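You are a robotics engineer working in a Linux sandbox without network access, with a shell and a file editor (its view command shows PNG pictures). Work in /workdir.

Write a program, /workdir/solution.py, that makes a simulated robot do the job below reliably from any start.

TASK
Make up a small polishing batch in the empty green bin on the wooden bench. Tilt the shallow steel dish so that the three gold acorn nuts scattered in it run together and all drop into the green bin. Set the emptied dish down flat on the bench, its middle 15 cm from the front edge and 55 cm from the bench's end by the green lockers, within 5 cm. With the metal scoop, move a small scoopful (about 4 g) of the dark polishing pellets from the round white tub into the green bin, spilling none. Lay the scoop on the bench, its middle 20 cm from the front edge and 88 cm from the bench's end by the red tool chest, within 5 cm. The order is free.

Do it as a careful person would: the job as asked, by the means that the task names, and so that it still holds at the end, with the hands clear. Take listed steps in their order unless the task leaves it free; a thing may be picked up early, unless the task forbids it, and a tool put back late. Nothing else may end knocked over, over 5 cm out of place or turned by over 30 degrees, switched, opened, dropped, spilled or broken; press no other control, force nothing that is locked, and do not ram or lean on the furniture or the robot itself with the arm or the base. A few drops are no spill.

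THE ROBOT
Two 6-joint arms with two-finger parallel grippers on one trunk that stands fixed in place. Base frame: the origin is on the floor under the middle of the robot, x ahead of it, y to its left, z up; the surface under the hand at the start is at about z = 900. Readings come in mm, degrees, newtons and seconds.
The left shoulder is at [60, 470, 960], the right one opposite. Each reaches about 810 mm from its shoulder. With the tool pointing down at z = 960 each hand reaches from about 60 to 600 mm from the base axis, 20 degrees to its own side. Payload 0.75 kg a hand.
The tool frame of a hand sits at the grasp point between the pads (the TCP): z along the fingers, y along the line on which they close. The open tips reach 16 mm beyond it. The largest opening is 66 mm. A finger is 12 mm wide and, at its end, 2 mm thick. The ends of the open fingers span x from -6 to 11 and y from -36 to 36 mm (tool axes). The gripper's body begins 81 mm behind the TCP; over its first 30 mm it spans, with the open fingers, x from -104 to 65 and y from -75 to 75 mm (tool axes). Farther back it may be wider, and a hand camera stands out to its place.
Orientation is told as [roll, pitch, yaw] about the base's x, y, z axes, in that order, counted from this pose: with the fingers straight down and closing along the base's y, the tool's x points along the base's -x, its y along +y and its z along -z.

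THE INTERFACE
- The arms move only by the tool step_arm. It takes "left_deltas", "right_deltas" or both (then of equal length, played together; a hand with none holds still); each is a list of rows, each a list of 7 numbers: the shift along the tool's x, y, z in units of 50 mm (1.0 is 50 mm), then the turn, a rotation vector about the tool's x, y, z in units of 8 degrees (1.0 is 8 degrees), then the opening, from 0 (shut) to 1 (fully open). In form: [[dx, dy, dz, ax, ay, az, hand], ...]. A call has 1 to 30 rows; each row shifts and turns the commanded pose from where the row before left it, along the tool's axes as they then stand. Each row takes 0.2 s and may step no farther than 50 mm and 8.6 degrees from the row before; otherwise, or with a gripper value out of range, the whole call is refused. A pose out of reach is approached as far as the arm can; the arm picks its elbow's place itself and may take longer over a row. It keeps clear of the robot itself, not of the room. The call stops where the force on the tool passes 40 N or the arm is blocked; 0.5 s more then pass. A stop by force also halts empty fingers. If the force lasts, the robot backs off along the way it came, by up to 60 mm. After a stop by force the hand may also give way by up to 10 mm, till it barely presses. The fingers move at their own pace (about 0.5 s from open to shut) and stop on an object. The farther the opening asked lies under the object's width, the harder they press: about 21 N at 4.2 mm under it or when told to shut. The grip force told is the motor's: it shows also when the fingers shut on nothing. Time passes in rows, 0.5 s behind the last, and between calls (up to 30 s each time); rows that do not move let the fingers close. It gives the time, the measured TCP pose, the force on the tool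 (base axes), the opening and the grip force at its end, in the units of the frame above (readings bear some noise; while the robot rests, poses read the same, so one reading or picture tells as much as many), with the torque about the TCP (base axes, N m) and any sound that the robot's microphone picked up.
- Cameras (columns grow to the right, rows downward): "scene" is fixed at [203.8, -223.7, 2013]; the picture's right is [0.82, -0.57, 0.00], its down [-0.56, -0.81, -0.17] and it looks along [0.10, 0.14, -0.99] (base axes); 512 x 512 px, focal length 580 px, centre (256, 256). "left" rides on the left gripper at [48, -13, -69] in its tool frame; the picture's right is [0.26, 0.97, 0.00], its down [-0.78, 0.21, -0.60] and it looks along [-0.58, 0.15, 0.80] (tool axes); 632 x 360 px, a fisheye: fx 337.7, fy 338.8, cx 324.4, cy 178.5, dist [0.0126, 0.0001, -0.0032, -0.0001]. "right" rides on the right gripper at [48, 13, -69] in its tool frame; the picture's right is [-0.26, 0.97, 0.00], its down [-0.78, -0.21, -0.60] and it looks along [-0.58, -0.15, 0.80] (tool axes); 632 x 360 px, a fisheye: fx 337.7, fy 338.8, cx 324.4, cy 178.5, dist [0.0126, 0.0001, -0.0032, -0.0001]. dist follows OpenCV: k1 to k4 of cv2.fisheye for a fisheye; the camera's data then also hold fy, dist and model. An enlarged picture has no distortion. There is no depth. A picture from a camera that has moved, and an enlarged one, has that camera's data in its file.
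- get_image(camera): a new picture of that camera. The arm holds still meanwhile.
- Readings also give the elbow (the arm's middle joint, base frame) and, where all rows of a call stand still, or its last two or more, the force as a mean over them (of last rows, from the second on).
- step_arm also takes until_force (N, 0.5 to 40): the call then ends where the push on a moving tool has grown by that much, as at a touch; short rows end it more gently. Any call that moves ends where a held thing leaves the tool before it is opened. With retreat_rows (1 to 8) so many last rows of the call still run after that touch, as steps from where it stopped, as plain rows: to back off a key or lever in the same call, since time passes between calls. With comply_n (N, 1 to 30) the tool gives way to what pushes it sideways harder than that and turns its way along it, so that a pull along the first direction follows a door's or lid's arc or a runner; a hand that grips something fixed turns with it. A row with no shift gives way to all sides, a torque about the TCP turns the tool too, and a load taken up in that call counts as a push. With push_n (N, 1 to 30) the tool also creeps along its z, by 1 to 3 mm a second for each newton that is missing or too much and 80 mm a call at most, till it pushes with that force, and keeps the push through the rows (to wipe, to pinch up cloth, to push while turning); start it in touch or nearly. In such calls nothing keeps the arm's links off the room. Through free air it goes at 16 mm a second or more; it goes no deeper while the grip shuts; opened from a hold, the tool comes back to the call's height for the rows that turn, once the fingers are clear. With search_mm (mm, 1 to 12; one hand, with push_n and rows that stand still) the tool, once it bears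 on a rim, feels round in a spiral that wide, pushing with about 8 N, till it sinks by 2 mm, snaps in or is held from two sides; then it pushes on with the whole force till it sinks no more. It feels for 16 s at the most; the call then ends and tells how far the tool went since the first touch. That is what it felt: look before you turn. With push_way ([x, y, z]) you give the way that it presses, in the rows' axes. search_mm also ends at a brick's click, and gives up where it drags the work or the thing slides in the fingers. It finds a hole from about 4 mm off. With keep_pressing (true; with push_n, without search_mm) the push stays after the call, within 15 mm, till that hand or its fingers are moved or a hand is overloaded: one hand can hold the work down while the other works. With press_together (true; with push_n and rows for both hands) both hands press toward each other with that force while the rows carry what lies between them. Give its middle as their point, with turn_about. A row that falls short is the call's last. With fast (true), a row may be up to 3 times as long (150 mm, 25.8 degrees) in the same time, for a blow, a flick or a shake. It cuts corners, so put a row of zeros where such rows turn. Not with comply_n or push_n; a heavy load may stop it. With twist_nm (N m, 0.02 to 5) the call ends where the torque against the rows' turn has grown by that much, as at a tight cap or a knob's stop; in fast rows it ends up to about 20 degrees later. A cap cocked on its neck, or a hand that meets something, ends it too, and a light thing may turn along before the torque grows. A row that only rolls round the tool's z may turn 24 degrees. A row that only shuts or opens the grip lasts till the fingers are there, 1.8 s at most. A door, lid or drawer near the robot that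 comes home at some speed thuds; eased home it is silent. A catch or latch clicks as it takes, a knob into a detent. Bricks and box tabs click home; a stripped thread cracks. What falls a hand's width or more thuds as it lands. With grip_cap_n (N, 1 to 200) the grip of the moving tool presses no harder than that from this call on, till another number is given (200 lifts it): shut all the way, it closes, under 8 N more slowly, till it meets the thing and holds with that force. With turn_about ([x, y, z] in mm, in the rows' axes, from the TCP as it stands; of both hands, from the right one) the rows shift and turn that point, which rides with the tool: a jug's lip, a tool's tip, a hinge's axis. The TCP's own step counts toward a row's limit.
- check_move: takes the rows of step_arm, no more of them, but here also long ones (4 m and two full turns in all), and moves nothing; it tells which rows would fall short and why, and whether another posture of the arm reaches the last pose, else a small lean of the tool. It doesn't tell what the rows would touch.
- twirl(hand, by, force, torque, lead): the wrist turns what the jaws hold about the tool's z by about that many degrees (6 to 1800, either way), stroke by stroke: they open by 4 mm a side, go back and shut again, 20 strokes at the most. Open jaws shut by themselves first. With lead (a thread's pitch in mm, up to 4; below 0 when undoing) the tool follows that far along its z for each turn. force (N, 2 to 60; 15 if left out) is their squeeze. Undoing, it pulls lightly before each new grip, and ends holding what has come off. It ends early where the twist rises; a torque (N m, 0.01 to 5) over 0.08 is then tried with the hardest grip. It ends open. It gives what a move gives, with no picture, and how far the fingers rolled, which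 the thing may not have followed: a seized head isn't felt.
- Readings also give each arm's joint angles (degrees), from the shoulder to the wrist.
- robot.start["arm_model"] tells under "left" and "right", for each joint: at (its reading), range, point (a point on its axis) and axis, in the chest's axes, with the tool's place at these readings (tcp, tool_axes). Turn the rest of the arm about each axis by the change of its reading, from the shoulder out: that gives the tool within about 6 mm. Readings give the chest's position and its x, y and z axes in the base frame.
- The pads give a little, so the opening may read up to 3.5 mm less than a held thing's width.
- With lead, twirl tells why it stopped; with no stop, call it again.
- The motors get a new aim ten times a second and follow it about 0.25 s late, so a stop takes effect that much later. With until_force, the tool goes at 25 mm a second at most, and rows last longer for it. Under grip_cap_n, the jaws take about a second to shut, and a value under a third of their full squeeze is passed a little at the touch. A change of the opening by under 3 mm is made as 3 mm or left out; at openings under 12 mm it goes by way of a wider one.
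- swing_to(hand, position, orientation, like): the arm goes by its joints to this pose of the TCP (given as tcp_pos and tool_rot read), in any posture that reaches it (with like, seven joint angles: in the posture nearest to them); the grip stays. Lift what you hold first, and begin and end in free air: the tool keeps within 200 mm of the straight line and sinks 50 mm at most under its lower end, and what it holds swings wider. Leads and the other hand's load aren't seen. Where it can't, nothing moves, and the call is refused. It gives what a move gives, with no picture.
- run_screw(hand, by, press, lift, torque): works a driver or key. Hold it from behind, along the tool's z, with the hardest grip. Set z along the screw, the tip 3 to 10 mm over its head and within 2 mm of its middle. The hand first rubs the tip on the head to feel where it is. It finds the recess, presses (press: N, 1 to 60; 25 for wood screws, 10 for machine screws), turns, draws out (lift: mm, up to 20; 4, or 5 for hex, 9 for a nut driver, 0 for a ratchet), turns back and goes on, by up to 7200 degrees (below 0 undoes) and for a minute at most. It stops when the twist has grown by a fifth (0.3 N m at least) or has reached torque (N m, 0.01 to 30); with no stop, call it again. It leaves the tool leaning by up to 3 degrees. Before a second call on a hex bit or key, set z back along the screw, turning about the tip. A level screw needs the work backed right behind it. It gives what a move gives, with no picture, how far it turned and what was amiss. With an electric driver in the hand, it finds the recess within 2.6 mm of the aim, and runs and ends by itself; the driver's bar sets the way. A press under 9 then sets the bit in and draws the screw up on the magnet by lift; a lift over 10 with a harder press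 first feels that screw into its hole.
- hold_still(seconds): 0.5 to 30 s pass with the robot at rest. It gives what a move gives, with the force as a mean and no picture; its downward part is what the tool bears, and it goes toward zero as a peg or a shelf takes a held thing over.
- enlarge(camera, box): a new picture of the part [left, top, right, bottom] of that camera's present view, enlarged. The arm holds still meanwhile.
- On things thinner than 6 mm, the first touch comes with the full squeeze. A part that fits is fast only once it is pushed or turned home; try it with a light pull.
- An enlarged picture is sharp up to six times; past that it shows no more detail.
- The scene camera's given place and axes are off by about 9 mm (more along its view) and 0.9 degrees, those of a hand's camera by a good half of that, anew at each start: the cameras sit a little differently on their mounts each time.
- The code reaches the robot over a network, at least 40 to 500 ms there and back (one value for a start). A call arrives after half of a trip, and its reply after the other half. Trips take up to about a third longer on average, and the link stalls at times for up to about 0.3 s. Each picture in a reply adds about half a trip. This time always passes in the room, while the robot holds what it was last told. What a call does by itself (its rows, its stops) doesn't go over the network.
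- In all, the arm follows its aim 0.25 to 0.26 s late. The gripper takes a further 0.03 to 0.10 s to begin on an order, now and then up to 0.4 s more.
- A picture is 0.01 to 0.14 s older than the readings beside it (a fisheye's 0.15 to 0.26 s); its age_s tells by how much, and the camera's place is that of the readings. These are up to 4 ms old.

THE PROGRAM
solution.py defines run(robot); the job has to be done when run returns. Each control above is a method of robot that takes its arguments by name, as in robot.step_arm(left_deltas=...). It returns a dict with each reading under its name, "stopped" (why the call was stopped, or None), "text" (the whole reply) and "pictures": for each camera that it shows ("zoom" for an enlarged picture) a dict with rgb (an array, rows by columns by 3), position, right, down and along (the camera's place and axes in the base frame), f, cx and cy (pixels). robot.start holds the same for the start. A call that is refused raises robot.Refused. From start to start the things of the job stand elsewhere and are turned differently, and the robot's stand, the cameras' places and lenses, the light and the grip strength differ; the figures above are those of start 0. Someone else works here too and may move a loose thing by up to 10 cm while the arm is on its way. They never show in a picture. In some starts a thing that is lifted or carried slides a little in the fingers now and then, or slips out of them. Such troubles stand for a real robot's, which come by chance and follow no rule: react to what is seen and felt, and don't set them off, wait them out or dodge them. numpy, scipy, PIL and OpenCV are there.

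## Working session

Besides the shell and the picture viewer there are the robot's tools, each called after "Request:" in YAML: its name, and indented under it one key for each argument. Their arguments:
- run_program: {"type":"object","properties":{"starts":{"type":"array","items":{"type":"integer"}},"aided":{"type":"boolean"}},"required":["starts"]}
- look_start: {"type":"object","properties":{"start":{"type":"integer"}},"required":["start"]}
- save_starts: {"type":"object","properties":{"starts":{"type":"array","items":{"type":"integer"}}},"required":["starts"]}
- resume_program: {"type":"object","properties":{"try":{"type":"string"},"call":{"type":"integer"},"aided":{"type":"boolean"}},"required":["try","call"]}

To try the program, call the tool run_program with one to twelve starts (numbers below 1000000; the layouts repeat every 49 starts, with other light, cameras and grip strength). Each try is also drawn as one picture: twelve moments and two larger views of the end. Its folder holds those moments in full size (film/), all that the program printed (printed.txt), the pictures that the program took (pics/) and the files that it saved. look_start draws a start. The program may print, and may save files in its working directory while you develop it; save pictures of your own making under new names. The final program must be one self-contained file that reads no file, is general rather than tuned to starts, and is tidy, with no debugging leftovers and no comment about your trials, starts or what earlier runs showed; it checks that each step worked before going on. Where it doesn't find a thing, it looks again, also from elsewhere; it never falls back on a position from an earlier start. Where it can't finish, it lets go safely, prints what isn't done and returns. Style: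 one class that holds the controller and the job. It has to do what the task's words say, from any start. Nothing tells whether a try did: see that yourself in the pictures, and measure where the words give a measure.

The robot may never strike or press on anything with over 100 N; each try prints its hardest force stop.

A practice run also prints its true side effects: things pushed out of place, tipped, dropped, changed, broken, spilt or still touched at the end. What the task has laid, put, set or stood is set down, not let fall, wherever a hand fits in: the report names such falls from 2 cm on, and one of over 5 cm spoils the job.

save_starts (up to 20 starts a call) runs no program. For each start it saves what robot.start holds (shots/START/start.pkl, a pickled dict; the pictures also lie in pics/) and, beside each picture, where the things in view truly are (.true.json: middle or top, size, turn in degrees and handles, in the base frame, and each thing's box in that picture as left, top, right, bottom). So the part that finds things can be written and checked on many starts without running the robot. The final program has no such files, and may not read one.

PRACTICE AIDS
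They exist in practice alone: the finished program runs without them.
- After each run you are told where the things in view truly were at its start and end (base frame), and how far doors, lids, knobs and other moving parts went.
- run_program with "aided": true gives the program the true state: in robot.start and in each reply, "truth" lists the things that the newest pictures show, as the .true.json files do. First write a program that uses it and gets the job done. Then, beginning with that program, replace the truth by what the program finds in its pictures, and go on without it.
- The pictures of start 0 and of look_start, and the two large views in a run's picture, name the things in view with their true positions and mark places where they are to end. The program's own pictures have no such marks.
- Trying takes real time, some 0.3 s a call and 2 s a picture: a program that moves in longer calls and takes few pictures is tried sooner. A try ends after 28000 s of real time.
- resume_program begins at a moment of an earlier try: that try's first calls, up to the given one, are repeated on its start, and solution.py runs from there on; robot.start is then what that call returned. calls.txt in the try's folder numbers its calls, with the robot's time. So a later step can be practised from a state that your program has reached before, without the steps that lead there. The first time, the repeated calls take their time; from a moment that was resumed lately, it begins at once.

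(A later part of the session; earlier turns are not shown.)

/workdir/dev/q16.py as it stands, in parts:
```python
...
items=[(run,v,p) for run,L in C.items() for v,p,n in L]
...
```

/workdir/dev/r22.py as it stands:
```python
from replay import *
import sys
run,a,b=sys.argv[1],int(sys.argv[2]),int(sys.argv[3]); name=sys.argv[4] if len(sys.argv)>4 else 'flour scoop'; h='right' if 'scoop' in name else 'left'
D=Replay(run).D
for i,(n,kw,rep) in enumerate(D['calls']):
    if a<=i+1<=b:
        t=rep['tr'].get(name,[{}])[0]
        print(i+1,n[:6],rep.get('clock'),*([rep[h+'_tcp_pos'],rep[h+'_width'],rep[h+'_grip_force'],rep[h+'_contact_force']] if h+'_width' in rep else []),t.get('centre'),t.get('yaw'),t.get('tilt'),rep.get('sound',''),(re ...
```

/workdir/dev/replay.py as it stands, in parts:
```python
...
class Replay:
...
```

Request:
run_program:
  starts: [28,2,6,18,48,1,3,5,7,8,10,12]
  aided: true

```text
start 28: the program ran to its end; ended at 829 s after 410 calls; force stops 0; side effects: none; picture: runs/033_start28/film.png
truly, at the start (base frame, mm): parts dish middle [370.0, 250.0, 912.0], turned 0.0 degrees; finished bin middle [299.0, 91.0, 930.0], turned -96.0 degrees; tarnished acorn nut middle [340.0, 270.0, 919.0], turned 0.0 degrees; tarnished acorn nut middle [370.0, 225.0, 919.0], turned 0.0 degrees; tarnished acorn nut middle [400.0, 270.0, 919.0], turned 0.0 degrees; main bench top top [630.0, -150.0, 900.0], turned -90.0 degrees; flour scoop middle [318.0, -357.0, 921.0], turned 54.0 degrees; tub of tumbling media middle [376.0, -79.0, 940.0], turned -177.0 degrees; idle screw middle [549.0, -300.0, 970.0], turned to 0.0 degrees (shut 0.0, open 180.0); used spark plug middle [590.0, 470.0, 944.0], turned 0.0 degrees; sooty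 spark plug middle [590.0, 430.0, 944.0], turned 0.0 degrees; new spark plug middle [590.0, 510.0, 944.0], turned 0.0 degrees; horn fuse middle [600.0, -464.0, 937.0], turned -90.0 degrees; carburettor top middle [600.0, -300.0, 1025.0], turned -90.0 degrees; lamp fuse middle [600.0, -510.0, 937.0], turned -90.0 degrees; fan fuse middle [600.0, -556.0, 937.0], turned -90.0 degrees
truly, at the end (base frame, mm): parts dish middle [383.0, 346.0, 912.0], turned 9.0 degrees; finished bin middle [294.0, 79.0, 930.0], turned -91.0 degrees; tarnished acorn nut middle [260.0, 49.0, 917.0], turned -67.0 degrees; tarnished acorn nut middle [312.0, 46.0, 917.0], turned -106.0 degrees; tarnished acorn nut middle [334.0, 106.0, 917.0], turned -124.0 degrees; main bench top top [630.0, -150.0, 900.0], turned -90.0 degrees; flour scoop middle [440.0, -36.0, 998.0], turned 39.0 degrees; tub of tumbling media middle [382.0, -75.0, 940.0], turned -175.0 degrees
truly, parts that move: idle screw turns from 0 (shut) to 180 (open) degrees: 0 at the start, 0 to 0 on the way, 0 at the end; choke knob slides from 0 (shut) to 15 (open) mm: -0 at the start, -0 to -0 on the way, -0 at the end; bearing drawer slides from 0 (shut) to 304 (open) mm: 0 at the start, 0 to 0 on the way, 0 at the end; remote button slides from 0 (shut) to 5 (open) mm: -0 at the start, -0 to -0 on the way, -0 at the end; fuse drawer slides from 0 (shut) to 304 (open) mm: 0 at the start, 0 to 0 on the way, 0 at the end; voltage dial turns from 0 (shut) to 180 (open) degrees: 0 at the start, 0 to 0 on the way, 0 at the end; supply switch turns from 0 (shut) to 50 (open) degrees: -0 at the start, -0 to -0 on the way, -0 at the end; bleeder plunger slides from 0 (shut) to 45 (open) mm: -0 at the start, -0 to -0 on the way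, -0 at the end
pel 0; Interrupted: the scoop has been moved
#65 pel 0; a251; p14 a495; p1 a451; p7 a529; tip bin; #135 pel 5; STOP 158 row 5 (right hand): the held thing left the tool; the comma
Interrupted: the scoop is not in the hand
#161 pel 5; a492; p4 a330; p15 a312; p19 a292; p22 a551; p1 a504; p6 STOP 239 row 20 (right hand): the held thing left the tool; the comm
Interrupted: the scoop is not in the hand
Interrupted: the scoop is not in the hand
#244 pel 5; Interrupted: the scoop was not found
Not done: moving the pellets
dish nuts 3; STOP 300 row 5 (left hand): the held thing left the tool; the comman
Interrupted: the dish is not in the hand
#304 dish nuts 3; STOP 328 row 4 (left hand): the held thing left the tool; the comman
Interrupted: the dish is not in the hand
#332 dish nuts 3; #370 dish nuts 0; bin nuts 3; Interrupted: the scoop was not found
Not done: laying the scoop in its place

start 2: the program ran to its end; ended at 363 s after 161 calls; force stops 0; side effects: none; picture: runs/033_start2/film.png
truly, at the start (base frame, mm): parts dish middle [470.0, 250.0, 912.0], turned 0.0 degrees; finished bin middle [418.0, 83.0, 930.0], turned -77.0 degrees; tarnished acorn nut middle [440.0, 270.0, 919.0], turned 0.0 degrees; tarnished acorn nut middle [470.0, 225.0, 919.0], turned 0.0 degrees; tarnished acorn nut middle [500.0, 270.0, 919.0], turned 0.0 degrees; main bench top top [730.0, -150.0, 900.0], turned -90.0 degrees; flour scoop middle [511.0, -379.0, 921.0], turned -41.0 degrees; tub of tumbling media middle [456.0, -106.0, 940.0], turned 85.0 degrees; idle screw middle [649.0, -300.0, 970.0], turned to 0.0 degrees (shut 0.0, open 180.0); bearing drawer middle [490.0, -394.0, 767.0], slid to 0.0 (shut 0.0, open 304.0); used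 spark plug middle [690.0, 470.0, 944.0], turned 0.0 degrees; new spark plug middle [690.0, 510.0, 944.0], turned 0.0 degrees; relay drawer middle [490.0, 583.0, 767.0], slid to 0.0 (shut 0.0, open 304.0); sooty spark plug middle [690.0, 430.0, 944.0], turned 0.0 degrees
truly, at the end (base frame, mm): parts dish middle [486.0, 344.0, 912.0], turned 0.0 degrees; finished bin middle [420.0, 75.0, 930.0], turned -76.0 degrees; tarnished acorn nut middle [381.0, 52.0, 917.0], turned -74.0 degrees; tarnished acorn nut middle [397.0, 86.0, 918.0], turned -58.0 degrees; tarnished acorn nut middle [475.0, 75.0, 919.0], turned -2.0 degrees; main bench top top [730.0, -150.0, 900.0], turned -90.0 degrees; flour scoop middle [527.0, -313.0, 921.0], turned -151.0 degrees; tub of tumbling media middle [456.0, -106.0, 940.0], turned 85.0 degrees
truly, parts that move: idle screw turns from 0 (shut) to 180 (open) degrees: 0 at the start, 0 to 0 on the way, 0 at the end; bearing drawer slides from 0 (shut) to 304 (open) mm: 0 at the start, 0 to 0 on the way, 0 at the end; relay drawer slides from 0 (shut) to 304 (open) mm: 0 at the start, 0 to 0 on the way, 0 at the end; choke knob slides from 0 (shut) to 15 (open) mm: -0 at the start, -0 to -0 on the way, -0 at the end; fuse drawer slides from 0 (shut) to 304 (open) mm: 0 at the start, 0 to 0 on the way, 0 at the end; voltage dial turns from 0 (shut) to 180 (open) degrees: 0 at the start, 0 to 0 on the way, 0 at the end; supply switch turns from 0 (shut) to 50 (open) degrees: -0 at the start, -0 to -0 on the way, -0 at the end
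pel 0; a0; p14 a166; p5 a153; p9 a325; tip bin; #109 pel 8; dish nuts 3; #151 dish nuts 0; bin nuts 4;

start 6: the program ran to its end; ended at 342 s after 189 calls; force stops 0; side effects: none; picture: runs/033_start6/film.png
truly, at the start (base frame, mm): parts dish middle [470.0, 250.0, 912.0], turned 0.0 degrees; finished bin middle [470.0, 80.0, 930.0], turned 90.0 degrees; tarnished acorn nut middle [440.0, 270.0, 919.0], turned 0.0 degrees; tarnished acorn nut middle [470.0, 225.0, 919.0], turned 0.0 degrees; tarnished acorn nut middle [500.0, 270.0, 919.0], turned 0.0 degrees; main bench top top [730.0, -150.0, 900.0], turned -90.0 degrees; flour scoop middle [532.0, -316.0, 921.0], turned 179.0 degrees; tub of tumbling media middle [479.0, -96.0, 940.0], turned -79.0 degrees; idle screw middle [649.0, -300.0, 970.0], turned to 0.0 degrees (shut 0.0, open 180.0); bearing drawer middle [490.0, -394.0, 767.0], slid to 0.0 (shut 0.0, open 304.0); used spark plug middle [690.0, 470.0, 944.0], turned 0.0 degrees; sooty spark plug middle [690.0, 430.0, 944.0], turned 0.0 degrees; new spark plug middle [690.0, 510.0, 944.0], turned 0.0 degrees; relay drawer middle [490.0, 583.0, 767.0], slid to 0.0 (shut 0.0, open 304.0)
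truly, at the end (base frame, mm): parts dish middle [484.0, 346.0, 912.0], turned 0.0 degrees; finished bin middle [467.0, 70.0, 930.0], turned 90.0 degrees; tarnished acorn nut middle [405.0, 35.0, 919.0], turned -30.0 degrees; tarnished acorn nut middle [461.0, 74.0, 917.0], turned -8.0 degrees; tarnished acorn nut middle [513.0, 35.0, 917.0], turned 143.0 degrees; main bench top top [730.0, -150.0, 900.0], turned -90.0 degrees; flour scoop middle [527.0, -308.0, 921.0], turned -180.0 degrees; tub of tumbling media middle [479.0, -96.0, 940.0], turned -79.0 degrees
truly, parts that move: idle screw turns from 0 (shut) to 180 (open) degrees: 0 at the start, 0 to 0 on the way, 0 at the end; bearing drawer slides from 0 (shut) to 304 (open) mm: 0 at the start, 0 to 0 on the way, 0 at the end; relay drawer slides from 0 (shut) to 304 (open) mm: 0 at the start, 0 to 0 on the way, 0 at the end; choke knob slides from 0 (shut) to 15 (open) mm: -0 at the start, -0 to -0 on the way, -0 at the end; fuse drawer slides from 0 (shut) to 304 (open) mm: 0 at the start, 0 to 0 on the way, 0 at the end; supply switch turns from 0 (shut) to 50 (open) degrees: -0 at the start, -0 to -0 on the way, -0 at the end; voltage dial turns from 0 (shut) to 180 (open) degrees: 0 at the start, 0 to 0 on the way, 0 at the end
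pel 0; a46; p14 a91; p12 a272; p2 a266; p6 a260; p9 a284; p11 a321; tip bin; #137 pel 8; dish nuts 3; #179 dish nuts 0; bin nuts 3;

start 18: the program ran to its end; ended at 517 s after 270 calls; force stops 0; side effects: none; picture: runs/033_start18/film.png
truly, at the start (base frame, mm): parts dish middle [470.0, 250.0, 912.0], turned 0.0 degrees; finished bin middle [470.0, 80.0, 930.0], turned 90.0 degrees; tarnished acorn nut middle [440.0, 270.0, 919.0], turned 0.0 degrees; tarnished acorn nut middle [470.0, 225.0, 919.0], turned 0.0 degrees; tarnished acorn nut middle [500.0, 270.0, 919.0], turned 0.0 degrees; main bench top top [730.0, -150.0, 900.0], turned -90.0 degrees; flour scoop middle [434.0, -311.0, 921.0], turned 23.0 degrees; tub of tumbling media middle [417.0, -77.0, 940.0], turned 89.0 degrees; idle screw middle [649.0, -300.0, 970.0], turned to 0.0 degrees (shut 0.0, open 180.0); bearing drawer middle [490.0, -394.0, 767.0], slid to 0.0 (shut 0.0, open 304.0); used spark plug middle [690.0, 470.0, 944.0], turned 0.0 degrees; sooty spark plug middle [690.0, 430.0, 944.0], turned 0.0 degrees; new spark plug middle [690.0, 510.0, 944.0], turned 0.0 degrees
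truly, at the end (base frame, mm): parts dish middle [483.0, 348.0, 912.0], turned 0.0 degrees; finished bin middle [469.0, 77.0, 930.0], turned 93.0 degrees; tarnished acorn nut middle [414.0, 45.0, 917.0], turned 126.0 degrees; tarnished acorn nut middle [477.0, 77.0, 917.0], turned 73.0 degrees; tarnished acorn nut middle [492.0, 113.0, 917.0], turned 8.0 degrees; main bench top top [730.0, -150.0, 900.0], turned -90.0 degrees; flour scoop middle [526.0, -317.0, 921.0], turned -151.0 degrees; tub of tumbling media middle [417.0, -77.0, 940.0], turned 89.0 degrees
truly, parts that move: idle screw turns from 0 (shut) to 180 (open) degrees: 0 at the start, 0 to 0 on the way, 0 at the end; bearing drawer slides from 0 (shut) to 304 (open) mm: 0 at the start, 0 to 0 on the way, 0 at the end; choke knob slides from 0 (shut) to 15 (open) mm: -0 at the start, -0 to -0 on the way, -0 at the end; fuse drawer slides from 0 (shut) to 304 (open) mm: 0 at the start, 0 to 0 on the way, 0 at the end; relay drawer slides from 0 (shut) to 304 (open) mm: 0 at the start, 0 to 0 on the way, 0 at the end; voltage dial turns from 0 (shut) to 180 (open) degrees: 0 at the start, 0 to 0 on the way, 0 at the end
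pel 0; a0; p14 a44; p12 a276; tip bin; #101 pel 5; a0; p4 a0; p7 a0; p10 a47; p2 a46; p5 a93; tip bin; #189 pel 7; dish nuts 3; STOP 217 row 6 (left hand): the held thing left the tool; the comman
Interrupted: the dish is not in the hand
#220 dish nuts 3; #260 dish nuts 0; bin nuts 3;

start 48: the program ran to its end; ended at 328 s after 182 calls; force stops 0; side effects: none; picture: runs/033_start48/film.png
truly, at the start (base frame, mm): parts dish middle [470.0, 250.0, 912.0], turned 0.0 degrees; finished bin middle [470.0, 80.0, 930.0], turned 90.0 degrees; tarnished acorn nut middle [440.0, 270.0, 919.0], turned 0.0 degrees; tarnished acorn nut middle [470.0, 225.0, 919.0], turned 0.0 degrees; tarnished acorn nut middle [500.0, 270.0, 919.0], turned 0.0 degrees; main bench top top [730.0, -150.0, 900.0], turned -90.0 degrees; flour scoop middle [438.0, -337.0, 921.0], turned 41.0 degrees; tub of tumbling media middle [405.0, -88.0, 940.0], turned -93.0 degrees; idle screw middle [649.0, -300.0, 970.0], turned to 0.0 degrees (shut 0.0, open 180.0); bearing drawer middle [490.0, -394.0, 767.0], slid to 0.0 (shut 0.0, open 304.0); used spark plug middle [690.0, 470.0, 944.0], turned 0.0 degrees; sooty spark plug middle [690.0, 430.0, 944.0], turned 0.0 degrees; new spark plug middle [690.0, 510.0, 944.0], turned 0.0 degrees; relay drawer middle [490.0, 583.0, 767.0], slid to 0.0 (shut 0.0, open 304.0)
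truly, at the end (base frame, mm): parts dish middle [472.0, 347.0, 912.0], turned 0.0 degrees; finished bin middle [441.0, 51.0, 930.0], turned 92.0 degrees; tarnished acorn nut middle [412.0, 18.0, 919.0], turned 94.0 degrees; tarnished acorn nut middle [487.0, 82.0, 919.0], turned -11.0 degrees; tarnished acorn nut middle [467.0, 16.0, 919.0], turned -14.0 degrees; main bench top top [730.0, -150.0, 900.0], turned -90.0 degrees; flour scoop middle [527.0, -308.0, 921.0], turned -150.0 degrees; tub of tumbling media middle [405.0, -88.0, 940.0], turned -93.0 degrees
truly, parts that move: idle screw turns from 0 (shut) to 180 (open) degrees: 0 at the start, 0 to 0 on the way, 0 at the end; bearing drawer slides from 0 (shut) to 304 (open) mm: 0 at the start, 0 to 0 on the way, 0 at the end; relay drawer slides from 0 (shut) to 304 (open) mm: 0 at the start, 0 to 0 on the way, 0 at the end; choke knob slides from 0 (shut) to 15 (open) mm: -0 at the start, -0 to -0 on the way, -0 at the end; fuse drawer slides from 0 (shut) to 304 (open) mm: 0 at the start, 0 to 0 on the way, 0 at the end; supply switch turns from 0 (shut) to 50 (open) degrees: -0 at the start, -0 to -0 on the way, -0 at the end; voltage dial turns from 0 (shut) to 180 (open) degrees: 0 at the start, 0 to 0 on the way, 0 at the end
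pel 0; a72; p14 a179; p9 a109; p15 a274; p4 a317; p1 a403; tip bin; #128 pel 9; dish nuts 3; #170 dish nuts 0; bin nuts 3;

start 1: the program ran to its end; ended at 305 s after 161 calls; force stops 0; side effects: none; picture: runs/033_start1/film.png
truly, at the start (base frame, mm): parts dish middle [470.0, 150.0, 912.0], turned 0.0 degrees; finished bin middle [452.0, 5.0, 930.0], turned -89.0 degrees; tarnished acorn nut middle [440.0, 170.0, 919.0], turned 0.0 degrees; tarnished acorn nut middle [470.0, 125.0, 919.0], turned 0.0 degrees; tarnished acorn nut middle [500.0, 170.0, 919.0], turned 0.0 degrees; main bench top top [730.0, -250.0, 900.0], turned -90.0 degrees; flour scoop middle [481.0, -399.0, 921.0], turned -105.0 degrees; tub of tumbling media middle [483.0, -163.0, 940.0], turned -170.0 degrees; idle screw middle [649.0, -400.0, 970.0], turned to 0.0 degrees (shut 0.0, open 180.0); carburettor top middle [700.0, -400.0, 1025.0], turned -90.0 degrees; relay drawer middle [490.0, 483.0, 767.0], slid to 0.0 (shut 0.0, open 304.0); bearing drawer middle [490.0, -494.0, 767.0], slid to 0.0 (shut 0.0, open 304.0); hex bolt middle [630.0, 650.0, 924.0], turned 17.0 degrees
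truly, at the end (base frame, mm): parts dish middle [486.0, 249.0, 912.0], turned 0.0 degrees; finished bin middle [447.0, 0.0, 930.0], turned -86.0 degrees; tarnished acorn nut middle [403.0, -6.0, 917.0], turned -24.0 degrees; tarnished acorn nut middle [447.0, 28.0, 919.0], turned -58.0 degrees; tarnished acorn nut middle [458.0, -31.0, 919.0], turned -100.0 degrees; main bench top top [730.0, -250.0, 900.0], turned -90.0 degrees; flour scoop middle [531.0, -417.0, 921.0], turned -150.0 degrees; tub of tumbling media middle [483.0, -163.0, 940.0], turned -170.0 degrees
truly, parts that move: idle screw turns from 0 (shut) to 180 (open) degrees: 0 at the start, 0 to 0 on the way, 0 at the end; relay drawer slides from 0 (shut) to 304 (open) mm: 0 at the start, 0 to 0 on the way, 0 at the end; bearing drawer slides from 0 (shut) to 304 (open) mm: 0 at the start, 0 to 0 on the way, 0 at the end; choke knob slides from 0 (shut) to 15 (open) mm: -0 at the start, -0 to -0 on the way, -0 at the end; voltage dial turns from 0 (shut) to 180 (open) degrees: 0 at the start, 0 to 0 on the way, 0 at the end; supply switch turns from 0 (shut) to 50 (open) degrees: -0 at the start, -0 to -0 on the way, -0 at the end; fuse drawer slides from 0 (shut) to 304 (open) mm: 0 at the start, 0 to 0 on the way, 0 at the end
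pel 0; a22; p14 a121; p9 a220; p4 a324; tip bin; #109 pel 8; dish nuts 3; #151 dish nuts 0; bin nuts 3;

start 3: the program ran to its end; ended at 355 s after 181 calls; force stops 0; side effects: none; picture: runs/033_start3/film.png
truly, at the start (base frame, mm): parts dish middle [370.0, 200.0, 912.0], turned 0.0 degrees; finished bin middle [322.0, 41.0, 930.0], turned 95.0 degrees; tarnished acorn nut middle [340.0, 220.0, 919.0], turned 0.0 degrees; tarnished acorn nut middle [370.0, 175.0, 919.0], turned 0.0 degrees; tarnished acorn nut middle [400.0, 220.0, 919.0], turned 0.0 degrees; main bench top top [630.0, -200.0, 900.0], turned -90.0 degrees; flour scoop middle [372.0, -387.0, 921.0], turned -49.0 degrees; tub of tumbling media middle [329.0, -144.0, 940.0], turned -167.0 degrees; new spark plug middle [590.0, 460.0, 944.0], turned 0.0 degrees; used spark plug middle [590.0, 420.0, 944.0], turned 0.0 degrees; sooty spark plug middle [590.0, 380.0, 944.0], turned 0.0 degrees; idle screw middle [549.0, -350.0, 970.0], turned to 0.0 degrees (shut 0.0, open 180.0); spark plug rack middle [590.0, 400.0, 912.0], turned -90.0 degrees; carburettor top middle [600.0, -350.0, 1025.0], turned -90.0 degrees; hex bolt middle [530.0, 700.0, 924.0], turned 17.0 degrees; fitted spark plug middle [600.0, -65.0, 1001.0], turned -90.0 degrees
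truly, at the end (base frame, mm): parts dish middle [382.0, 301.0, 912.0], turned 10.0 degrees; finished bin middle [299.0, 29.0, 930.0], turned 100.0 degrees; tarnished acorn nut middle [292.0, 8.0, 917.0], turned 15.0 degrees; tarnished acorn nut middle [251.0, 36.0, 919.0], turned -28.0 degrees; tarnished acorn nut middle [365.0, 10.0, 917.0], turned -107.0 degrees; main bench top top [630.0, -200.0, 900.0], turned -90.0 degrees; flour scoop middle [444.0, -370.0, 921.0], turned -134.0 degrees; tub of tumbling media middle [329.0, -144.0, 940.0], turned -167.0 degrees
truly, parts that move: idle screw turns from 0 (shut) to 180 (open) degrees: 0 at the start, 0 to 0 on the way, 0 at the end; choke knob slides from 0 (shut) to 15 (open) mm: -0 at the start, -0 to -0 on the way, -0 at the end; remote button slides from 0 (shut) to 5 (open) mm: -0 at the start, -0 to -0 on the way, -0 at the end; relay drawer slides from 0 (shut) to 304 (open) mm: 0 at the start, 0 to 0 on the way, 0 at the end; fuse drawer slides from 0 (shut) to 304 (open) mm: 0 at the start, 0 to 0 on the way, 0 at the end; bearing drawer slides from 0 (shut) to 304 (open) mm: 0 at the start, 0 to 0 on the way, 0 at the end; voltage dial turns from 0 (shut) to 180 (open) degrees: 0 at the start, 0 to 0 on the way, 0 at the end
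pel 0; a0; p14 a140; p7 a129; p10 a197; p4 a266; p0 a313; tip bin; #127 pel 7; dish nuts 3; #169 dish nuts 0; bin nuts 3;

start 5: the program ran to its end; ended at 298 s after 158 calls; force stops 0; side effects: none; picture: runs/033_start5/film.png
truly, at the start (base frame, mm): parts dish middle [420.0, 250.0, 912.0], turned 0.0 degrees; finished bin middle [402.0, 68.0, 930.0], turned 93.0 degrees; tarnished acorn nut middle [390.0, 270.0, 919.0], turned 0.0 degrees; tarnished acorn nut middle [420.0, 225.0, 919.0], turned 0.0 degrees; tarnished acorn nut middle [450.0, 270.0, 919.0], turned 0.0 degrees; main bench top top [680.0, -150.0, 900.0], turned -90.0 degrees; flour scoop middle [419.0, -359.0, 921.0], turned -96.0 degrees; tub of tumbling media middle [400.0, -109.0, 940.0], turned 89.0 degrees; idle screw middle [599.0, -300.0, 970.0], turned to 0.0 degrees (shut 0.0, open 180.0); used spark plug middle [640.0, 470.0, 944.0], turned 0.0 degrees; sooty spark plug middle [640.0, 430.0, 944.0], turned 0.0 degrees; new spark plug middle [640.0, 510.0, 944.0], turned 0.0 degrees; horn fuse middle [650.0, -464.0, 937.0], turned -90.0 degrees; carburettor top middle [650.0, -300.0, 1025.0], turned -90.0 degrees; lamp fuse middle [650.0, -510.0, 937.0], turned -90.0 degrees; fan fuse middle [650.0, -556.0, 937.0], turned -90.0 degrees
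truly, at the end (base frame, mm): parts dish middle [435.0, 347.0, 912.0], turned 0.0 degrees; finished bin middle [400.0, 70.0, 930.0], turned 93.0 degrees; tarnished acorn nut middle [340.0, 55.0, 919.0], turned 71.0 degrees; tarnished acorn nut middle [439.0, 86.0, 917.0], turned 131.0 degrees; tarnished acorn nut middle [410.0, 63.0, 917.0], turned 104.0 degrees; main bench top top [680.0, -150.0, 900.0], turned -90.0 degrees; flour scoop middle [478.0, -328.0, 921.0], turned 150.0 degrees; tub of tumbling media middle [400.0, -109.0, 940.0], turned 89.0 degrees
truly, parts that move: idle screw turns from 0 (shut) to 180 (open) degrees: 0 at the start, 0 to 0 on the way, 0 at the end; choke knob slides from 0 (shut) to 15 (open) mm: -0 at the start, -0 to -0 on the way, -0 at the end; bearing drawer slides from 0 (shut) to 304 (open) mm: 0 at the start, 0 to 0 on the way, 0 at the end; fuse drawer slides from 0 (shut) to 304 (open) mm: 0 at the start, 0 to 0 on the way, 0 at the end; relay drawer slides from 0 (shut) to 304 (open) mm: 0 at the start, 0 to 0 on the way, 0 at the end; supply switch turns from 0 (shut) to 50 (open) degrees: -0 at the start, -0 to -0 on the way, -0 at the end; voltage dial turns from 0 (shut) to 180 (open) degrees: 0 at the start, 0 to 0 on the way, 0 at the end
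pel 0; a0; p14 a430; tip tub; p14 a376; tip bin; #106 pel 9; dish nuts 3; #148 dish nuts 0; bin nuts 3;

start 7: the program ran to its end; ended at 433 s after 193 calls; force stops 0; side effects: none; picture: runs/033_start7/film.png
truly, at the start (base frame, mm): parts dish middle [420.0, 200.0, 912.0], turned 0.0 degrees; finished bin middle [420.0, 30.0, 930.0], turned 90.0 degrees; tarnished acorn nut middle [390.0, 220.0, 919.0], turned 0.0 degrees; tarnished acorn nut middle [420.0, 175.0, 919.0], turned 0.0 degrees; tarnished acorn nut middle [450.0, 220.0, 919.0], turned 0.0 degrees; main bench top top [680.0, -200.0, 900.0], turned -90.0 degrees; flour scoop middle [374.0, -342.0, 921.0], turned -141.0 degrees; tub of tumbling media middle [349.0, -127.0, 940.0], turned -88.0 degrees; idle screw middle [599.0, -350.0, 970.0], turned to 0.0 degrees (shut 0.0, open 180.0); carburettor top middle [650.0, -350.0, 1025.0], turned -90.0 degrees; new spark plug middle [640.0, 460.0, 944.0], turned 0.0 degrees; used spark plug middle [640.0, 420.0, 944.0], turned 0.0 degrees; sooty spark plug middle [640.0, 380.0, 944.0], turned 0.0 degrees; horn fuse middle [650.0, -514.0, 937.0], turned -90.0 degrees; bearing drawer middle [440.0, -444.0, 767.0], slid to 0.0 (shut 0.0, open 304.0); choke knob middle [678.0, -388.0, 998.0], slid to -0.0 (shut 0.0, open 15.0)
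truly, at the end (base frame, mm): parts dish middle [434.0, 297.0, 912.0], turned 9.0 degrees; finished bin middle [420.0, 32.0, 930.0], turned 89.0 degrees; tarnished acorn nut middle [361.0, 49.0, 917.0], turned -156.0 degrees; tarnished acorn nut middle [441.0, 37.0, 917.0], turned -76.0 degrees; tarnished acorn nut middle [473.0, 6.0, 919.0], turned -12.0 degrees; main bench top top [680.0, -200.0, 900.0], turned -90.0 degrees; flour scoop middle [484.0, -360.0, 921.0], turned 29.0 degrees; tub of tumbling media middle [350.0, -127.0, 940.0], turned -88.0 degrees
truly, parts that move: idle screw turns from 0 (shut) to 180 (open) degrees: 0 at the start, 0 to 0 on the way, 0 at the end; bearing drawer slides from 0 (shut) to 304 (open) mm: 0 at the start, 0 to 0 on the way, 0 at the end; choke knob slides from 0 (shut) to 15 (open) mm: -0 at the start, -0 to -0 on the way, -0 at the end; relay drawer slides from 0 (shut) to 304 (open) mm: 0 at the start, 0 to 0 on the way, 0 at the end; fuse drawer slides from 0 (shut) to 304 (open) mm: 0 at the start, 0 to 0 on the way, 0 at the end; supply switch turns from 0 (shut) to 50 (open) degrees: -0 at the start, -0 to -0 on the way, -0 at the end; voltage dial turns from 0 (shut) to 180 (open) degrees: 0 at the start, 0 to 0 on the way, 0 at the end
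pel 0; a0; p14 a68; p11 a206; p3 a83; p13 a164; p6 a267; p0 a296; tip bin; #137 pel 9; dish nuts 3; #179 dish nuts 0; bin nuts 3;

start 8: the program ran to its end; ended at 382 s after 191 calls; force stops 0; side effects: none; picture: runs/033_start8/film.png
truly, at the start (base frame, mm): parts dish middle [420.0, 200.0, 912.0], turned 0.0 degrees; finished bin middle [392.0, 42.0, 930.0], turned 102.0 degrees; tarnished acorn nut middle [390.0, 220.0, 919.0], turned 0.0 degrees; tarnished acorn nut middle [420.0, 175.0, 919.0], turned 0.0 degrees; tarnished acorn nut middle [450.0, 220.0, 919.0], turned 0.0 degrees; main bench top top [680.0, -200.0, 900.0], turned -90.0 degrees; flour scoop middle [417.0, -442.0, 921.0], turned 121.0 degrees; tub of tumbling media middle [431.0, -141.0, 940.0], turned 92.0 degrees; idle screw middle [599.0, -350.0, 970.0], turned to 0.0 degrees (shut 0.0, open 180.0); carburettor top middle [650.0, -350.0, 1025.0], turned -90.0 degrees; new spark plug middle [640.0, 460.0, 944.0], turned 0.0 degrees; used spark plug middle [640.0, 420.0, 944.0], turned 0.0 degrees; horn fuse middle [650.0, -514.0, 937.0], turned -90.0 degrees; sooty spark plug middle [640.0, 380.0, 944.0], turned 0.0 degrees; bearing drawer middle [440.0, -444.0, 767.0], slid to 0.0 (shut 0.0, open 304.0); choke knob middle [678.0, -388.0, 998.0], slid to -0.0 (shut 0.0, open 15.0)
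truly, at the end (base frame, mm): parts dish middle [425.0, 294.0, 912.0], turned 0.0 degrees; finished bin middle [372.0, 25.0, 930.0], turned 101.0 degrees; tarnished acorn nut middle [314.0, 28.0, 917.0], turned -156.0 degrees; tarnished acorn nut middle [381.0, 56.0, 917.0], turned -27.0 degrees; tarnished acorn nut middle [375.0, -10.0, 917.0], turned -79.0 degrees; main bench top top [680.0, -200.0, 900.0], turned -90.0 degrees; flour scoop middle [480.0, -363.0, 921.0], turned 45.0 degrees; tub of tumbling media middle [435.0, -142.0, 940.0], turned 92.0 degrees
truly, parts that move: idle screw turns from 0 (shut) to 180 (open) degrees: 0 at the start, 0 to 0 on the way, 0 at the end; bearing drawer slides from 0 (shut) to 304 (open) mm: 0 at the start, 0 to 0 on the way, 0 at the end; choke knob slides from 0 (shut) to 15 (open) mm: -0 at the start, -0 to -0 on the way, -0 at the end; relay drawer slides from 0 (shut) to 304 (open) mm: 0 at the start, 0 to 0 on the way, 0 at the end; fuse drawer slides from 0 (shut) to 304 (open) mm: 0 at the start, 0 to 0 on the way, 0 at the end; voltage dial turns from 0 (shut) to 180 (open) degrees: 0 at the start, 0 to 0 on the way, 0 at the end; supply switch turns from 0 (shut) to 50 (open) degrees: -0 at the start, -0 to -0 on the way, -0 at the end; spark test button slides from 0 (shut) to 5 (open) mm: -0 at the start, -0 to -0 on the way, -0 at the end
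pel 0; a0; p14 a230; p2 a203; p7 a210; p9 a237; p11 a198; p16 a369; tip bin; #137 pel 21; dish nuts 3; #179 dish nuts 0; bin nuts 5;

start 10: the program ran to its end; ended at 310 s after 143 calls; force stops 0; side effects: none; picture: runs/033_start10/film.png
truly, at the start (base frame, mm): parts dish middle [420.0, 250.0, 912.0], turned 0.0 degrees; finished bin middle [426.0, 103.0, 930.0], turned -90.0 degrees; tarnished acorn nut middle [390.0, 270.0, 919.0], turned 0.0 degrees; tarnished acorn nut middle [420.0, 225.0, 919.0], turned 0.0 degrees; tarnished acorn nut middle [450.0, 270.0, 919.0], turned 0.0 degrees; main bench top top [680.0, -150.0, 900.0], turned -90.0 degrees; flour scoop middle [380.0, -378.0, 921.0], turned -41.0 degrees; tub of tumbling media middle [400.0, -97.0, 940.0], turned 92.0 degrees; idle screw middle [599.0, -300.0, 970.0], turned to 0.0 degrees (shut 0.0, open 180.0); used spark plug middle [640.0, 470.0, 944.0], turned 0.0 degrees; sooty spark plug middle [640.0, 430.0, 944.0], turned 0.0 degrees; new spark plug middle [640.0, 510.0, 944.0], turned 0.0 degrees; horn fuse middle [650.0, -464.0, 937.0], turned -90.0 degrees; carburettor top middle [650.0, -300.0, 1025.0], turned -90.0 degrees; lamp fuse middle [650.0, -510.0, 937.0], turned -90.0 degrees; fan fuse middle [650.0, -556.0, 937.0], turned -90.0 degrees
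truly, at the end (base frame, mm): parts dish middle [437.0, 344.0, 912.0], turned 0.0 degrees; finished bin middle [418.0, 78.0, 930.0], turned -82.0 degrees; tarnished acorn nut middle [385.0, 82.0, 919.0], turned 158.0 degrees; tarnished acorn nut middle [474.0, 115.0, 917.0], turned -50.0 degrees; tarnished acorn nut middle [364.0, 57.0, 917.0], turned 54.0 degrees; main bench top top [680.0, -150.0, 900.0], turned -90.0 degrees; flour scoop middle [476.0, -319.0, 921.0], turned -151.0 degrees; tub of tumbling media middle [400.0, -97.0, 940.0], turned 92.0 degrees
truly, parts that move: idle screw turns from 0 (shut) to 180 (open) degrees: 0 at the start, 0 to 0 on the way, 0 at the end; choke knob slides from 0 (shut) to 15 (open) mm: -0 at the start, -0 to -0 on the way, -0 at the end; bearing drawer slides from 0 (shut) to 304 (open) mm: 0 at the start, 0 to 0 on the way, 0 at the end; fuse drawer slides from 0 (shut) to 304 (open) mm: 0 at the start, 0 to 0 on the way, 0 at the end; voltage dial turns from 0 (shut) to 180 (open) degrees: 0 at the start, 0 to 0 on the way, 0 at the end; relay drawer slides from 0 (shut) to 304 (open) mm: 0 at the start, 0 to 0 on the way, 0 at the end
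pel 0; a22; p14 a389; tip bin; #91 pel 9; dish nuts 3; #133 dish nuts 0; bin nuts 3;

start 12: the program ran to its end; ended at 307 s after 152 calls; force stops 0; side effects: none; picture: runs/033_start12/film.png
truly, at the start (base frame, mm): parts dish middle [470.0, 150.0, 912.0], turned 0.0 degrees; finished bin middle [470.0, -20.0, 930.0], turned 90.0 degrees; tarnished acorn nut middle [440.0, 170.0, 919.0], turned 0.0 degrees; tarnished acorn nut middle [470.0, 125.0, 919.0], turned 0.0 degrees; tarnished acorn nut middle [500.0, 170.0, 919.0], turned 0.0 degrees; main bench top top [730.0, -250.0, 900.0], turned -90.0 degrees; flour scoop middle [427.0, -387.0, 921.0], turned -1.0 degrees; tub of tumbling media middle [470.0, -190.0, 940.0], turned 0.0 degrees; idle screw middle [649.0, -400.0, 970.0], turned to 0.0 degrees (shut 0.0, open 180.0); carburettor top middle [700.0, -400.0, 1025.0], turned -90.0 degrees; bearing drawer middle [490.0, -494.0, 767.0], slid to 0.0 (shut 0.0, open 304.0); relay drawer middle [490.0, 483.0, 767.0], slid to 0.0 (shut 0.0, open 304.0); hex bolt middle [630.0, 650.0, 924.0], turned 17.0 degrees
truly, at the end (base frame, mm): parts dish middle [479.0, 245.0, 912.0], turned -1.0 degrees; finished bin middle [469.0, -16.0, 930.0], turned 90.0 degrees; tarnished acorn nut middle [411.0, -53.0, 917.0], turned 0.0 degrees; tarnished acorn nut middle [464.0, 0.0, 917.0], turned -53.0 degrees; tarnished acorn nut middle [417.0, -7.0, 917.0], turned -161.0 degrees; main bench top top [730.0, -250.0, 900.0], turned -90.0 degrees; flour scoop middle [526.0, -413.0, 921.0], turned 135.0 degrees; tub of tumbling media middle [470.0, -190.0, 940.0], turned 0.0 degrees
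truly, parts that move: idle screw turns from 0 (shut) to 180 (open) degrees: 0 at the start, 0 to 0 on the way, 0 at the end; bearing drawer slides from 0 (shut) to 304 (open) mm: 0 at the start, 0 to 0 on the way, 0 at the end; relay drawer slides from 0 (shut) to 304 (open) mm: 0 at the start, 0 to 0 on the way, 0 at the end; choke knob slides from 0 (shut) to 15 (open) mm: -0 at the start, -0 to -0 on the way, -0 at the end; fuse drawer slides from 0 (shut) to 304 (open) mm: 0 at the start, 0 to 0 on the way, 0 at the end; voltage dial turns from 0 (shut) to 180 (open) degrees: 0 at the start, 0 to 0 on the way, 0 at the end; supply switch turns from 0 (shut) to 50 (open) degrees: -0 at the start, -0 to -0 on the way, -0 at the end
pel 0; a40; p14 a214; p5 a446; tip bin; #100 pel 8; dish nuts 3; #142 dish nuts 0; bin nuts 3;
```

```bash
cd /workdir/dev; cat > q18.py <<'E'
from replay import *
import sys,glob,os
name=sys.argv[1]
for pat in sys.argv[2:]:
  for run in sorted(os.path.basename(p) for p in glob.glob('/workdir/runs/'+pat)):
    D=Replay(run).D; last=None; out=[]
    for i,(n,kw,rep) in enumerate(D['calls']):
        if name in rep['tr']:
            t=rep['tr'][name][0]; c=np.array(t['centre'][:2])
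            if last is None or np.abs(c-last).max()>1.5: out.append('%d:%s(%d)'%(i+1,c.astype(int),t['yaw'])); last=c
    print(run,' '.join(out),[(m[0],m[1]+1) for m in D['marks'] if 'nuts' in m[0]])
E
python3 q18.py 'finished bin' '033*'; python3 r22.py 033_start48 140 170 'finished bin'
```

```text
033_start1 1:[452   5](-89) 142:[447   0](-86) [('dish nuts 3', 119), ('dish nuts 0', 155), ('bin nuts 3', 159)]
033_start10 1:[426 103](-90) 124:[418  78](-82) [('dish nuts 3', 101), ('dish nuts 0', 137), ('bin nuts 3', 141)]
033_start12 1:[470 -20](90) 133:[469 -16](90) [('dish nuts 3', 110), ('dish nuts 0', 146), ('bin nuts 3', 150)]
033_start18 1:[470  80](90) 251:[469  77](93) [('dish nuts 3', 199), ('dish nuts 3', 228), ('dish nuts 0', 264), ('bin nuts 3', 268)]
033_start2 1:[418  83](-77) 142:[420  74](-76) [('dish nuts 3', 119), ('dish nuts 0', 155), ('bin nuts 4', 159)]
033_start28 1:[299  91](-96) 361:[294  79](-91) [('dish nuts 3', 282), ('dish nuts 3', 310), ('dish nuts 3', 338), ('dish nuts 0', 376), ('bin nuts 3', 380)]
033_start3 1:[322  41](95) 160:[299  29](100) [('dish nuts 3', 137), ('dish nuts 0', 175), ('bin nuts 3', 179)]
033_start48 1:[470  80](90) 161:[441  51](92) [('dish nuts 3', 138), ('dish nuts 0', 174), ('bin nuts 3', 180)]
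033_start5 1:[402  68](93) 139:[400  70](93) [('dish nuts 3', 116), ('dish nuts 0', 152), ('bin nuts 3', 156)]
033_start6 1:[470  80](90) 170:[467  70](90) [('dish nuts 3', 147), ('dish nuts 0', 183), ('bin nuts 3', 187)]
033_start7 1:[420  30](90) 170:[420  32](89) [('dish nuts 3', 147), ('dish nuts 0', 185), ('bin nuts 3', 189)]
033_start8 1:[392  42](102) 170:[372  25](101) [('dish nuts 3', 147), ('dish nuts 0', 183), ('bin nuts 5', 189)]
140 step_a 255.7 [165.5, 637.6, 1229.2] 65.9 0.1 [3.9, 3.8, 3.9] [470.0, 80.0, 930.0] 90.0 0  
141 get_im None [470.0, 80.0, 930.0] 90.0 0  
142 get_im None [470.0, 80.0, 930.0] 90.0 0  
143 step_a 257.3 [164.9, 637.9, 1229.2] 30.0 0.1 [1.7, 5.3, 4.7] [470.0, 80.0, 930.0] 90.0 0  
144 step_a 261.3 [470.0, 319.0, 1111.7] 30.0 0.1 [0.5, -0.3, 6.9] [470.0, 80.0, 930.0] 90.0 0  
145 step_a 263.3 [468.0, 312.5, 990.4] 30.0 0.1 [1.6, -0.5, 6.7] [470.0, 80.0, 930.0] 90.0 0  
146 step_a 264.7 [467.3, 313.8, 969.6] 30.0 0.1 [0.9, -1.8, 7.1] [470.0, 80.0, 930.0] 90.0 0  
147 get_im None [470.0, 80.0, 930.0] 90.0 0  
148 get_im None [470.0, 80.0, 930.0] 90.0 0  
149 step_a 266.4 [468.9, 309.1, 952.7] 30.0 0.0 [0.6, -0.8, 7.3] [470.0, 80.0, 930.0] 90.0 0  
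150 step_a 267.7 [469.6, 314.1, 938.9] 30.0 0.0 [1.4, -0.4, 6.5] [470.0, 80.0, 930.0] 90.0 0  
151 step_a 268.9 [467.6, 308.1, 928.5] 30.0 0.0 [-0.5, 0.0, 6.2] [470.0, 80.0, 930.0] 90.0 0  
152 step_a 270.1 [468.1, 307.1, 928.3] 2.3 32.7 [0.5, -1.7, 5.9] [470.0, 80.0, 930.0] 90.0 0  
153 get_im None [470.0, 80.0, 930.0] 90.0 0  
154 get_im None [470.0, 80.0, 930.0] 90.0 0  
155 step_a 271.8 [469.0, 314.8, 937.6] 2.3 33.0 [0.5, -1.3, -12.5] [470.0, 80.0, 930.0] 90.0 0  
156 step_a 273.6 [466.1, 312.7, 1029.7] 2.3 32.4 [3.0, -0.6, -13.1] [470.0, 80.0, 930.0] 90.0 0  
157 step_a 276.2 [425.3, 264.8, 1032.6] 2.3 33.2 [-8.0, 11.6, -7.0] [470.0, 80.0, 930.0] 90.0 0  
158 get_im None [470.0, 80.0, 930.0] 90.0 0  
159 get_im None [470.0, 80.0, 930.0] 90.0 0  
160 step_a 282.3 [424.6, 112.5, 1138.4] 2.3 33.5 [-6.3, 17.3, -1.6] [470.0, 80.0, 930.0] 90.0 0  
161 step_a 287.5 [392.5, 37.2, 1110.5] 2.3 32.8 [1.1, -1.8, 2.9] [441.0, 51.0, 930.0] 92.0 0  
162 step_a 291.9 [422.2, 266.4, 1023.4] 2.3 33.4 [10.2, -13.0, -0.1] [441.0, 51.0, 930.0] 92.0 0  
163 step_a 294.9 [481.7, 405.5, 936.1] 2.3 32.8 [8.8, -7.0, 4.3] [441.0, 51.0, 930.0] 92.0 0  
164 step_a 296.3 [476.4, 419.7, 963.9] 2.3 32.6 [2.2, 1.3, -10.6] [441.0, 51.0, 930.0] 92.0 0  
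165 step_a 297.9 [477.1, 409.4, 940.7] 2.3 32.9 [0.8, 0.2, 5.6] [441.0, 51.0, 930.0] 92.0 0  
166 step_a 299.6 [481.0, 409.8, 936.0] 2.3 33.5 [2.1, 1.7, 0.1] [441.0, 51.0, 930.0] 92.0 0  stopped in row 5 (left hand): the force on the tool changed by as much
167 step_a 300.8 [480.7, 409.3, 935.8] 29.3 0.1 [0.4, -0.3, -0.9] [441.0, 51.0, 930.0] 92.0 0  
168 step_a 303.0 [473.2, 410.1, 1004.9] 29.3 0.1 [1.1, -0.9, -9.5] [441.0, 51.0, 930.0] 92.0 0  
169 step_a 304.8 [471.9, 413.7, 1115.4] 29.3 0.1 [1.5, -1.0, -8.9] [441.0, 51.0, 930.0] 92.0 0  
170 step_a 309.4 [166.8, 637.8, 1233.9] 29.3 0.1 [2.8, 2.7, -7.1] [441.0, 51.0, 930.0] 92.0 0  
```

```bash
cd /workdir/dev; cat > q19.py <<'E'
from replay import *
import sys
for run,a in zip(sys.argv[1::2],sys.argv[2::2]):
  D=Replay(run).D; a=int(a); print(run)
  for i in range(a-2,a+1):
    n,kw,rep=D['calls'][i]
    print(i+1,rep.get('sound'),{k[:8]:[(t['centre'],t['yaw'],t.get('tilt')) for t in v] for k,v in rep['tr'].items() if 'dish' in k or 'nut' in k or 'bin' in k})
print([v for k,v in rep['tr'].items() if 'nut' in k or 'bin' in k])
E
python3 q19.py 033_start48 161 033_start10 124 033_start3 160 033_start8 170 033_start5 139; ls ../runs/033_start48 ../runs/033_start48/film; grep -n "161\|160" ../runs/033_start48/calls.txt | head
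```

```text
033_start48
160 None {'parts di': [([474.0, 132.0, 1067.0], -15.0, 89)], 'finished': [([470.0, 80.0, 930.0], 90.0, 0)], 'tarnishe': [([450.0, 130.0, 1024.0], -16.0, 89), ([465.0, 126.0, 998.0], -15.0, 89), ([491.0, 119.0, 1015.0], -16.0, 89)]}
161 None {'parts di': [([456.0, 82.0, 1056.0], -37.0, 119)], 'finished': [([441.0, 51.0, 930.0], 92.0, 0)], 'tarnishe': [([412.0, 18.0, 919.0], 94.0, 90), ([487.0, 82.0, 919.0], -11.0, 0), ([467.0, 16.0, 919.0], -14.0, 90)]}
162 None {'parts di': [([448.0, 207.0, 996.0], 30.0, 2)], 'finished': [([441.0, 51.0, 930.0], 92.0, 0)], 'tarnishe': [([412.0, 18.0, 919.0], 94.0, 90), ([487.0, 82.0, 919.0], -11.0, 0), ([467.0, 16.0, 919.0], -14.0, 90)]}
033_start10
123 None {'parts di': [([431.0, 152.0, 1066.0], -17.0, 89)], 'finished': [([426.0, 103.0, 930.0], -90.0, 0)], 'tarnishe': [([409.0, 151.0, 1022.0], -18.0, 89), ([422.0, 146.0, 997.0], -17.0, 89), ([449.0, 138.0, 1014.0], -17.0, 89)]}
124 None {'parts di': [([416.0, 105.0, 1056.0], -39.0, 119)], 'finished': [([418.0, 78.0, 930.0], -82.0, 0)], 'tarnishe': [([385.0, 82.0, 919.0], 158.0, 0), ([474.0, 115.0, 917.0], -50.0, 111), ([364.0, 57.0, 917.0], 54.0, 111)]}
125 None {'parts di': [([417.0, 233.0, 1006.0], 29.0, 1)], 'finished': [([418.0, 78.0, 930.0], -82.0, 0)], 'tarnishe': [([385.0, 82.0, 919.0], 158.0, 0), ([474.0, 115.0, 917.0], -50.0, 111), ([364.0, 57.0, 917.0], 54.0, 111)]}
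033_start3
159 None {'parts di': [([335.0, 89.0, 1063.0], -26.0, 90)], 'finished': [([322.0, 41.0, 930.0], 95.0, 0)], 'tarnishe': [([311.0, 93.0, 1021.0], -26.0, 90), ([325.0, 86.0, 994.0], -26.0, 90), ([350.0, 74.0, 1009.0], -26.0, 90)]}
160 None {'parts di': [([313.0, 46.0, 1054.0], -48.0, 120)], 'finished': [([299.0, 29.0, 930.0], 100.0, 0)], 'tarnishe': [([292.0, 8.0, 917.0], 15.0, 113), ([251.0, 36.0, 919.0], -28.0, 90), ([365.0, 10.0, 917.0], -107.0, 111)]}
161 None {'parts di': [([334.0, 172.0, 1006.0], 20.0, 0)], 'finished': [([299.0, 29.0, 930.0], 100.0, 0)], 'tarnishe': [([292.0, 8.0, 917.0], 15.0, 113), ([251.0, 36.0, 919.0], -28.0, 90), ([365.0, 10.0, 917.0], -107.0, 111)]}
033_start8
169 None {'parts di': [([398.0, 85.0, 1060.0], -16.0, 90)], 'finished': [([392.0, 42.0, 930.0], 102.0, 0)], 'tarnishe': [([376.0, 84.0, 1016.0], -16.0, 90), ([390.0, 80.0, 991.0], -16.0, 90), ([417.0, 72.0, 1008.0], -16.0, 90)]}
170 None {'parts di': [([380.0, 42.0, 1051.0], -35.0, 118)], 'finished': [([372.0, 25.0, 930.0], 101.0, 0)], 'tarnishe': [([314.0, 28.0, 917.0], -156.0, 111), ([381.0, 56.0, 917.0], -27.0, 111), ([375.0, -10.0, 917.0], -79.0, 111)]}
171 None {'parts di': [([377.0, 168.0, 999.0], 30.0, 0)], 'finished': [([372.0, 25.0, 930.0], 101.0, 0)], 'tarnishe': [([314.0, 28.0, 917.0], -156.0, 111), ([381.0, 56.0, 917.0], -27.0, 111), ([375.0, -10.0, 917.0], -79.0, 111)]}
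033_start5
138 None {'parts di': [([406.0, 117.0, 1067.0], -16.0, 90)], 'finished': [([402.0, 68.0, 930.0], 93.0, 0)], 'tarnishe': [([381.0, 117.0, 1025.0], -16.0, 91), ([398.0, 113.0, 998.0], -16.0, 90), ([423.0, 105.0, 1015.0], -16.0, 90)]}
139 None {'parts di': [([393.0, 69.0, 1056.0], -39.0, 121)], 'finished': [([400.0, 70.0, 930.0], 93.0, 0)], 'tarnishe': [([340.0, 55.0, 919.0], 71.0, 90), ([439.0, 86.0, 917.0], 131.0, 111), ([410.0, 63.0, 917.0], 104.0, 120)]}
140 None {'parts di': [([393.0, 202.0, 1006.0], 30.0, 1)], 'finished': [([400.0, 70.0, 930.0], 93.0, 0)], 'tarnishe': [([340.0, 55.0, 919.0], 71.0, 90), ([439.0, 86.0, 917.0], 131.0, 111), ([410.0, 63.0, 917.0], 104.0, 120)]}
[[{'name': 'finished bin', 'centre': [400.0, 70.0, 930.0], 'size': [110.0, 160.0, 60.0], 'yaw': 93.0, 'tilt': 0, 'foot_top_z': [900.0, 960.0]}], [{'name': 'tarnished acorn nut', 'centre': [340.0, 55.0, 919.0], 'size': [34.0, 29.0, 31.0], 'yaw': 71.0, 'tilt': 90, 'foot_top_z': [904.0, 933.0]}, {'name': 'tarnished acorn nut', 'centre': [439.0, 86.0, 917.0], 'size': [34.0, 29.0, 31.0], 'yaw': 131.0, 'tilt': 111, 'foot_top_z': [898.0, 936.0]}, {'name': 'tarnished acorn nut', 'centre': [410.0, 63.0, 917.0], 'size': [34.0, 29.0, 31.0], 'yaw': 104.0, 'tilt': 120, 'foot_top_z': [894.0, 940.0]}]]
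../runs/033_start48:
calls.txt
film
film.png
log.pkl
pics
printed.txt
solution.py

../runs/033_start48/film:
00_0s.png
01_27s.png
02_49s.png
03_56s.png
04_75s.png
05_105s.png
06_128s.png
07_163s.png
08_198s.png
09_245s.png
10_309s.png
11_328s.png
102:102 161.0 s step_arm
103:103 161.1 s enlarge
160:160 282.3 s step_arm
161:161 287.5 s step_arm
```

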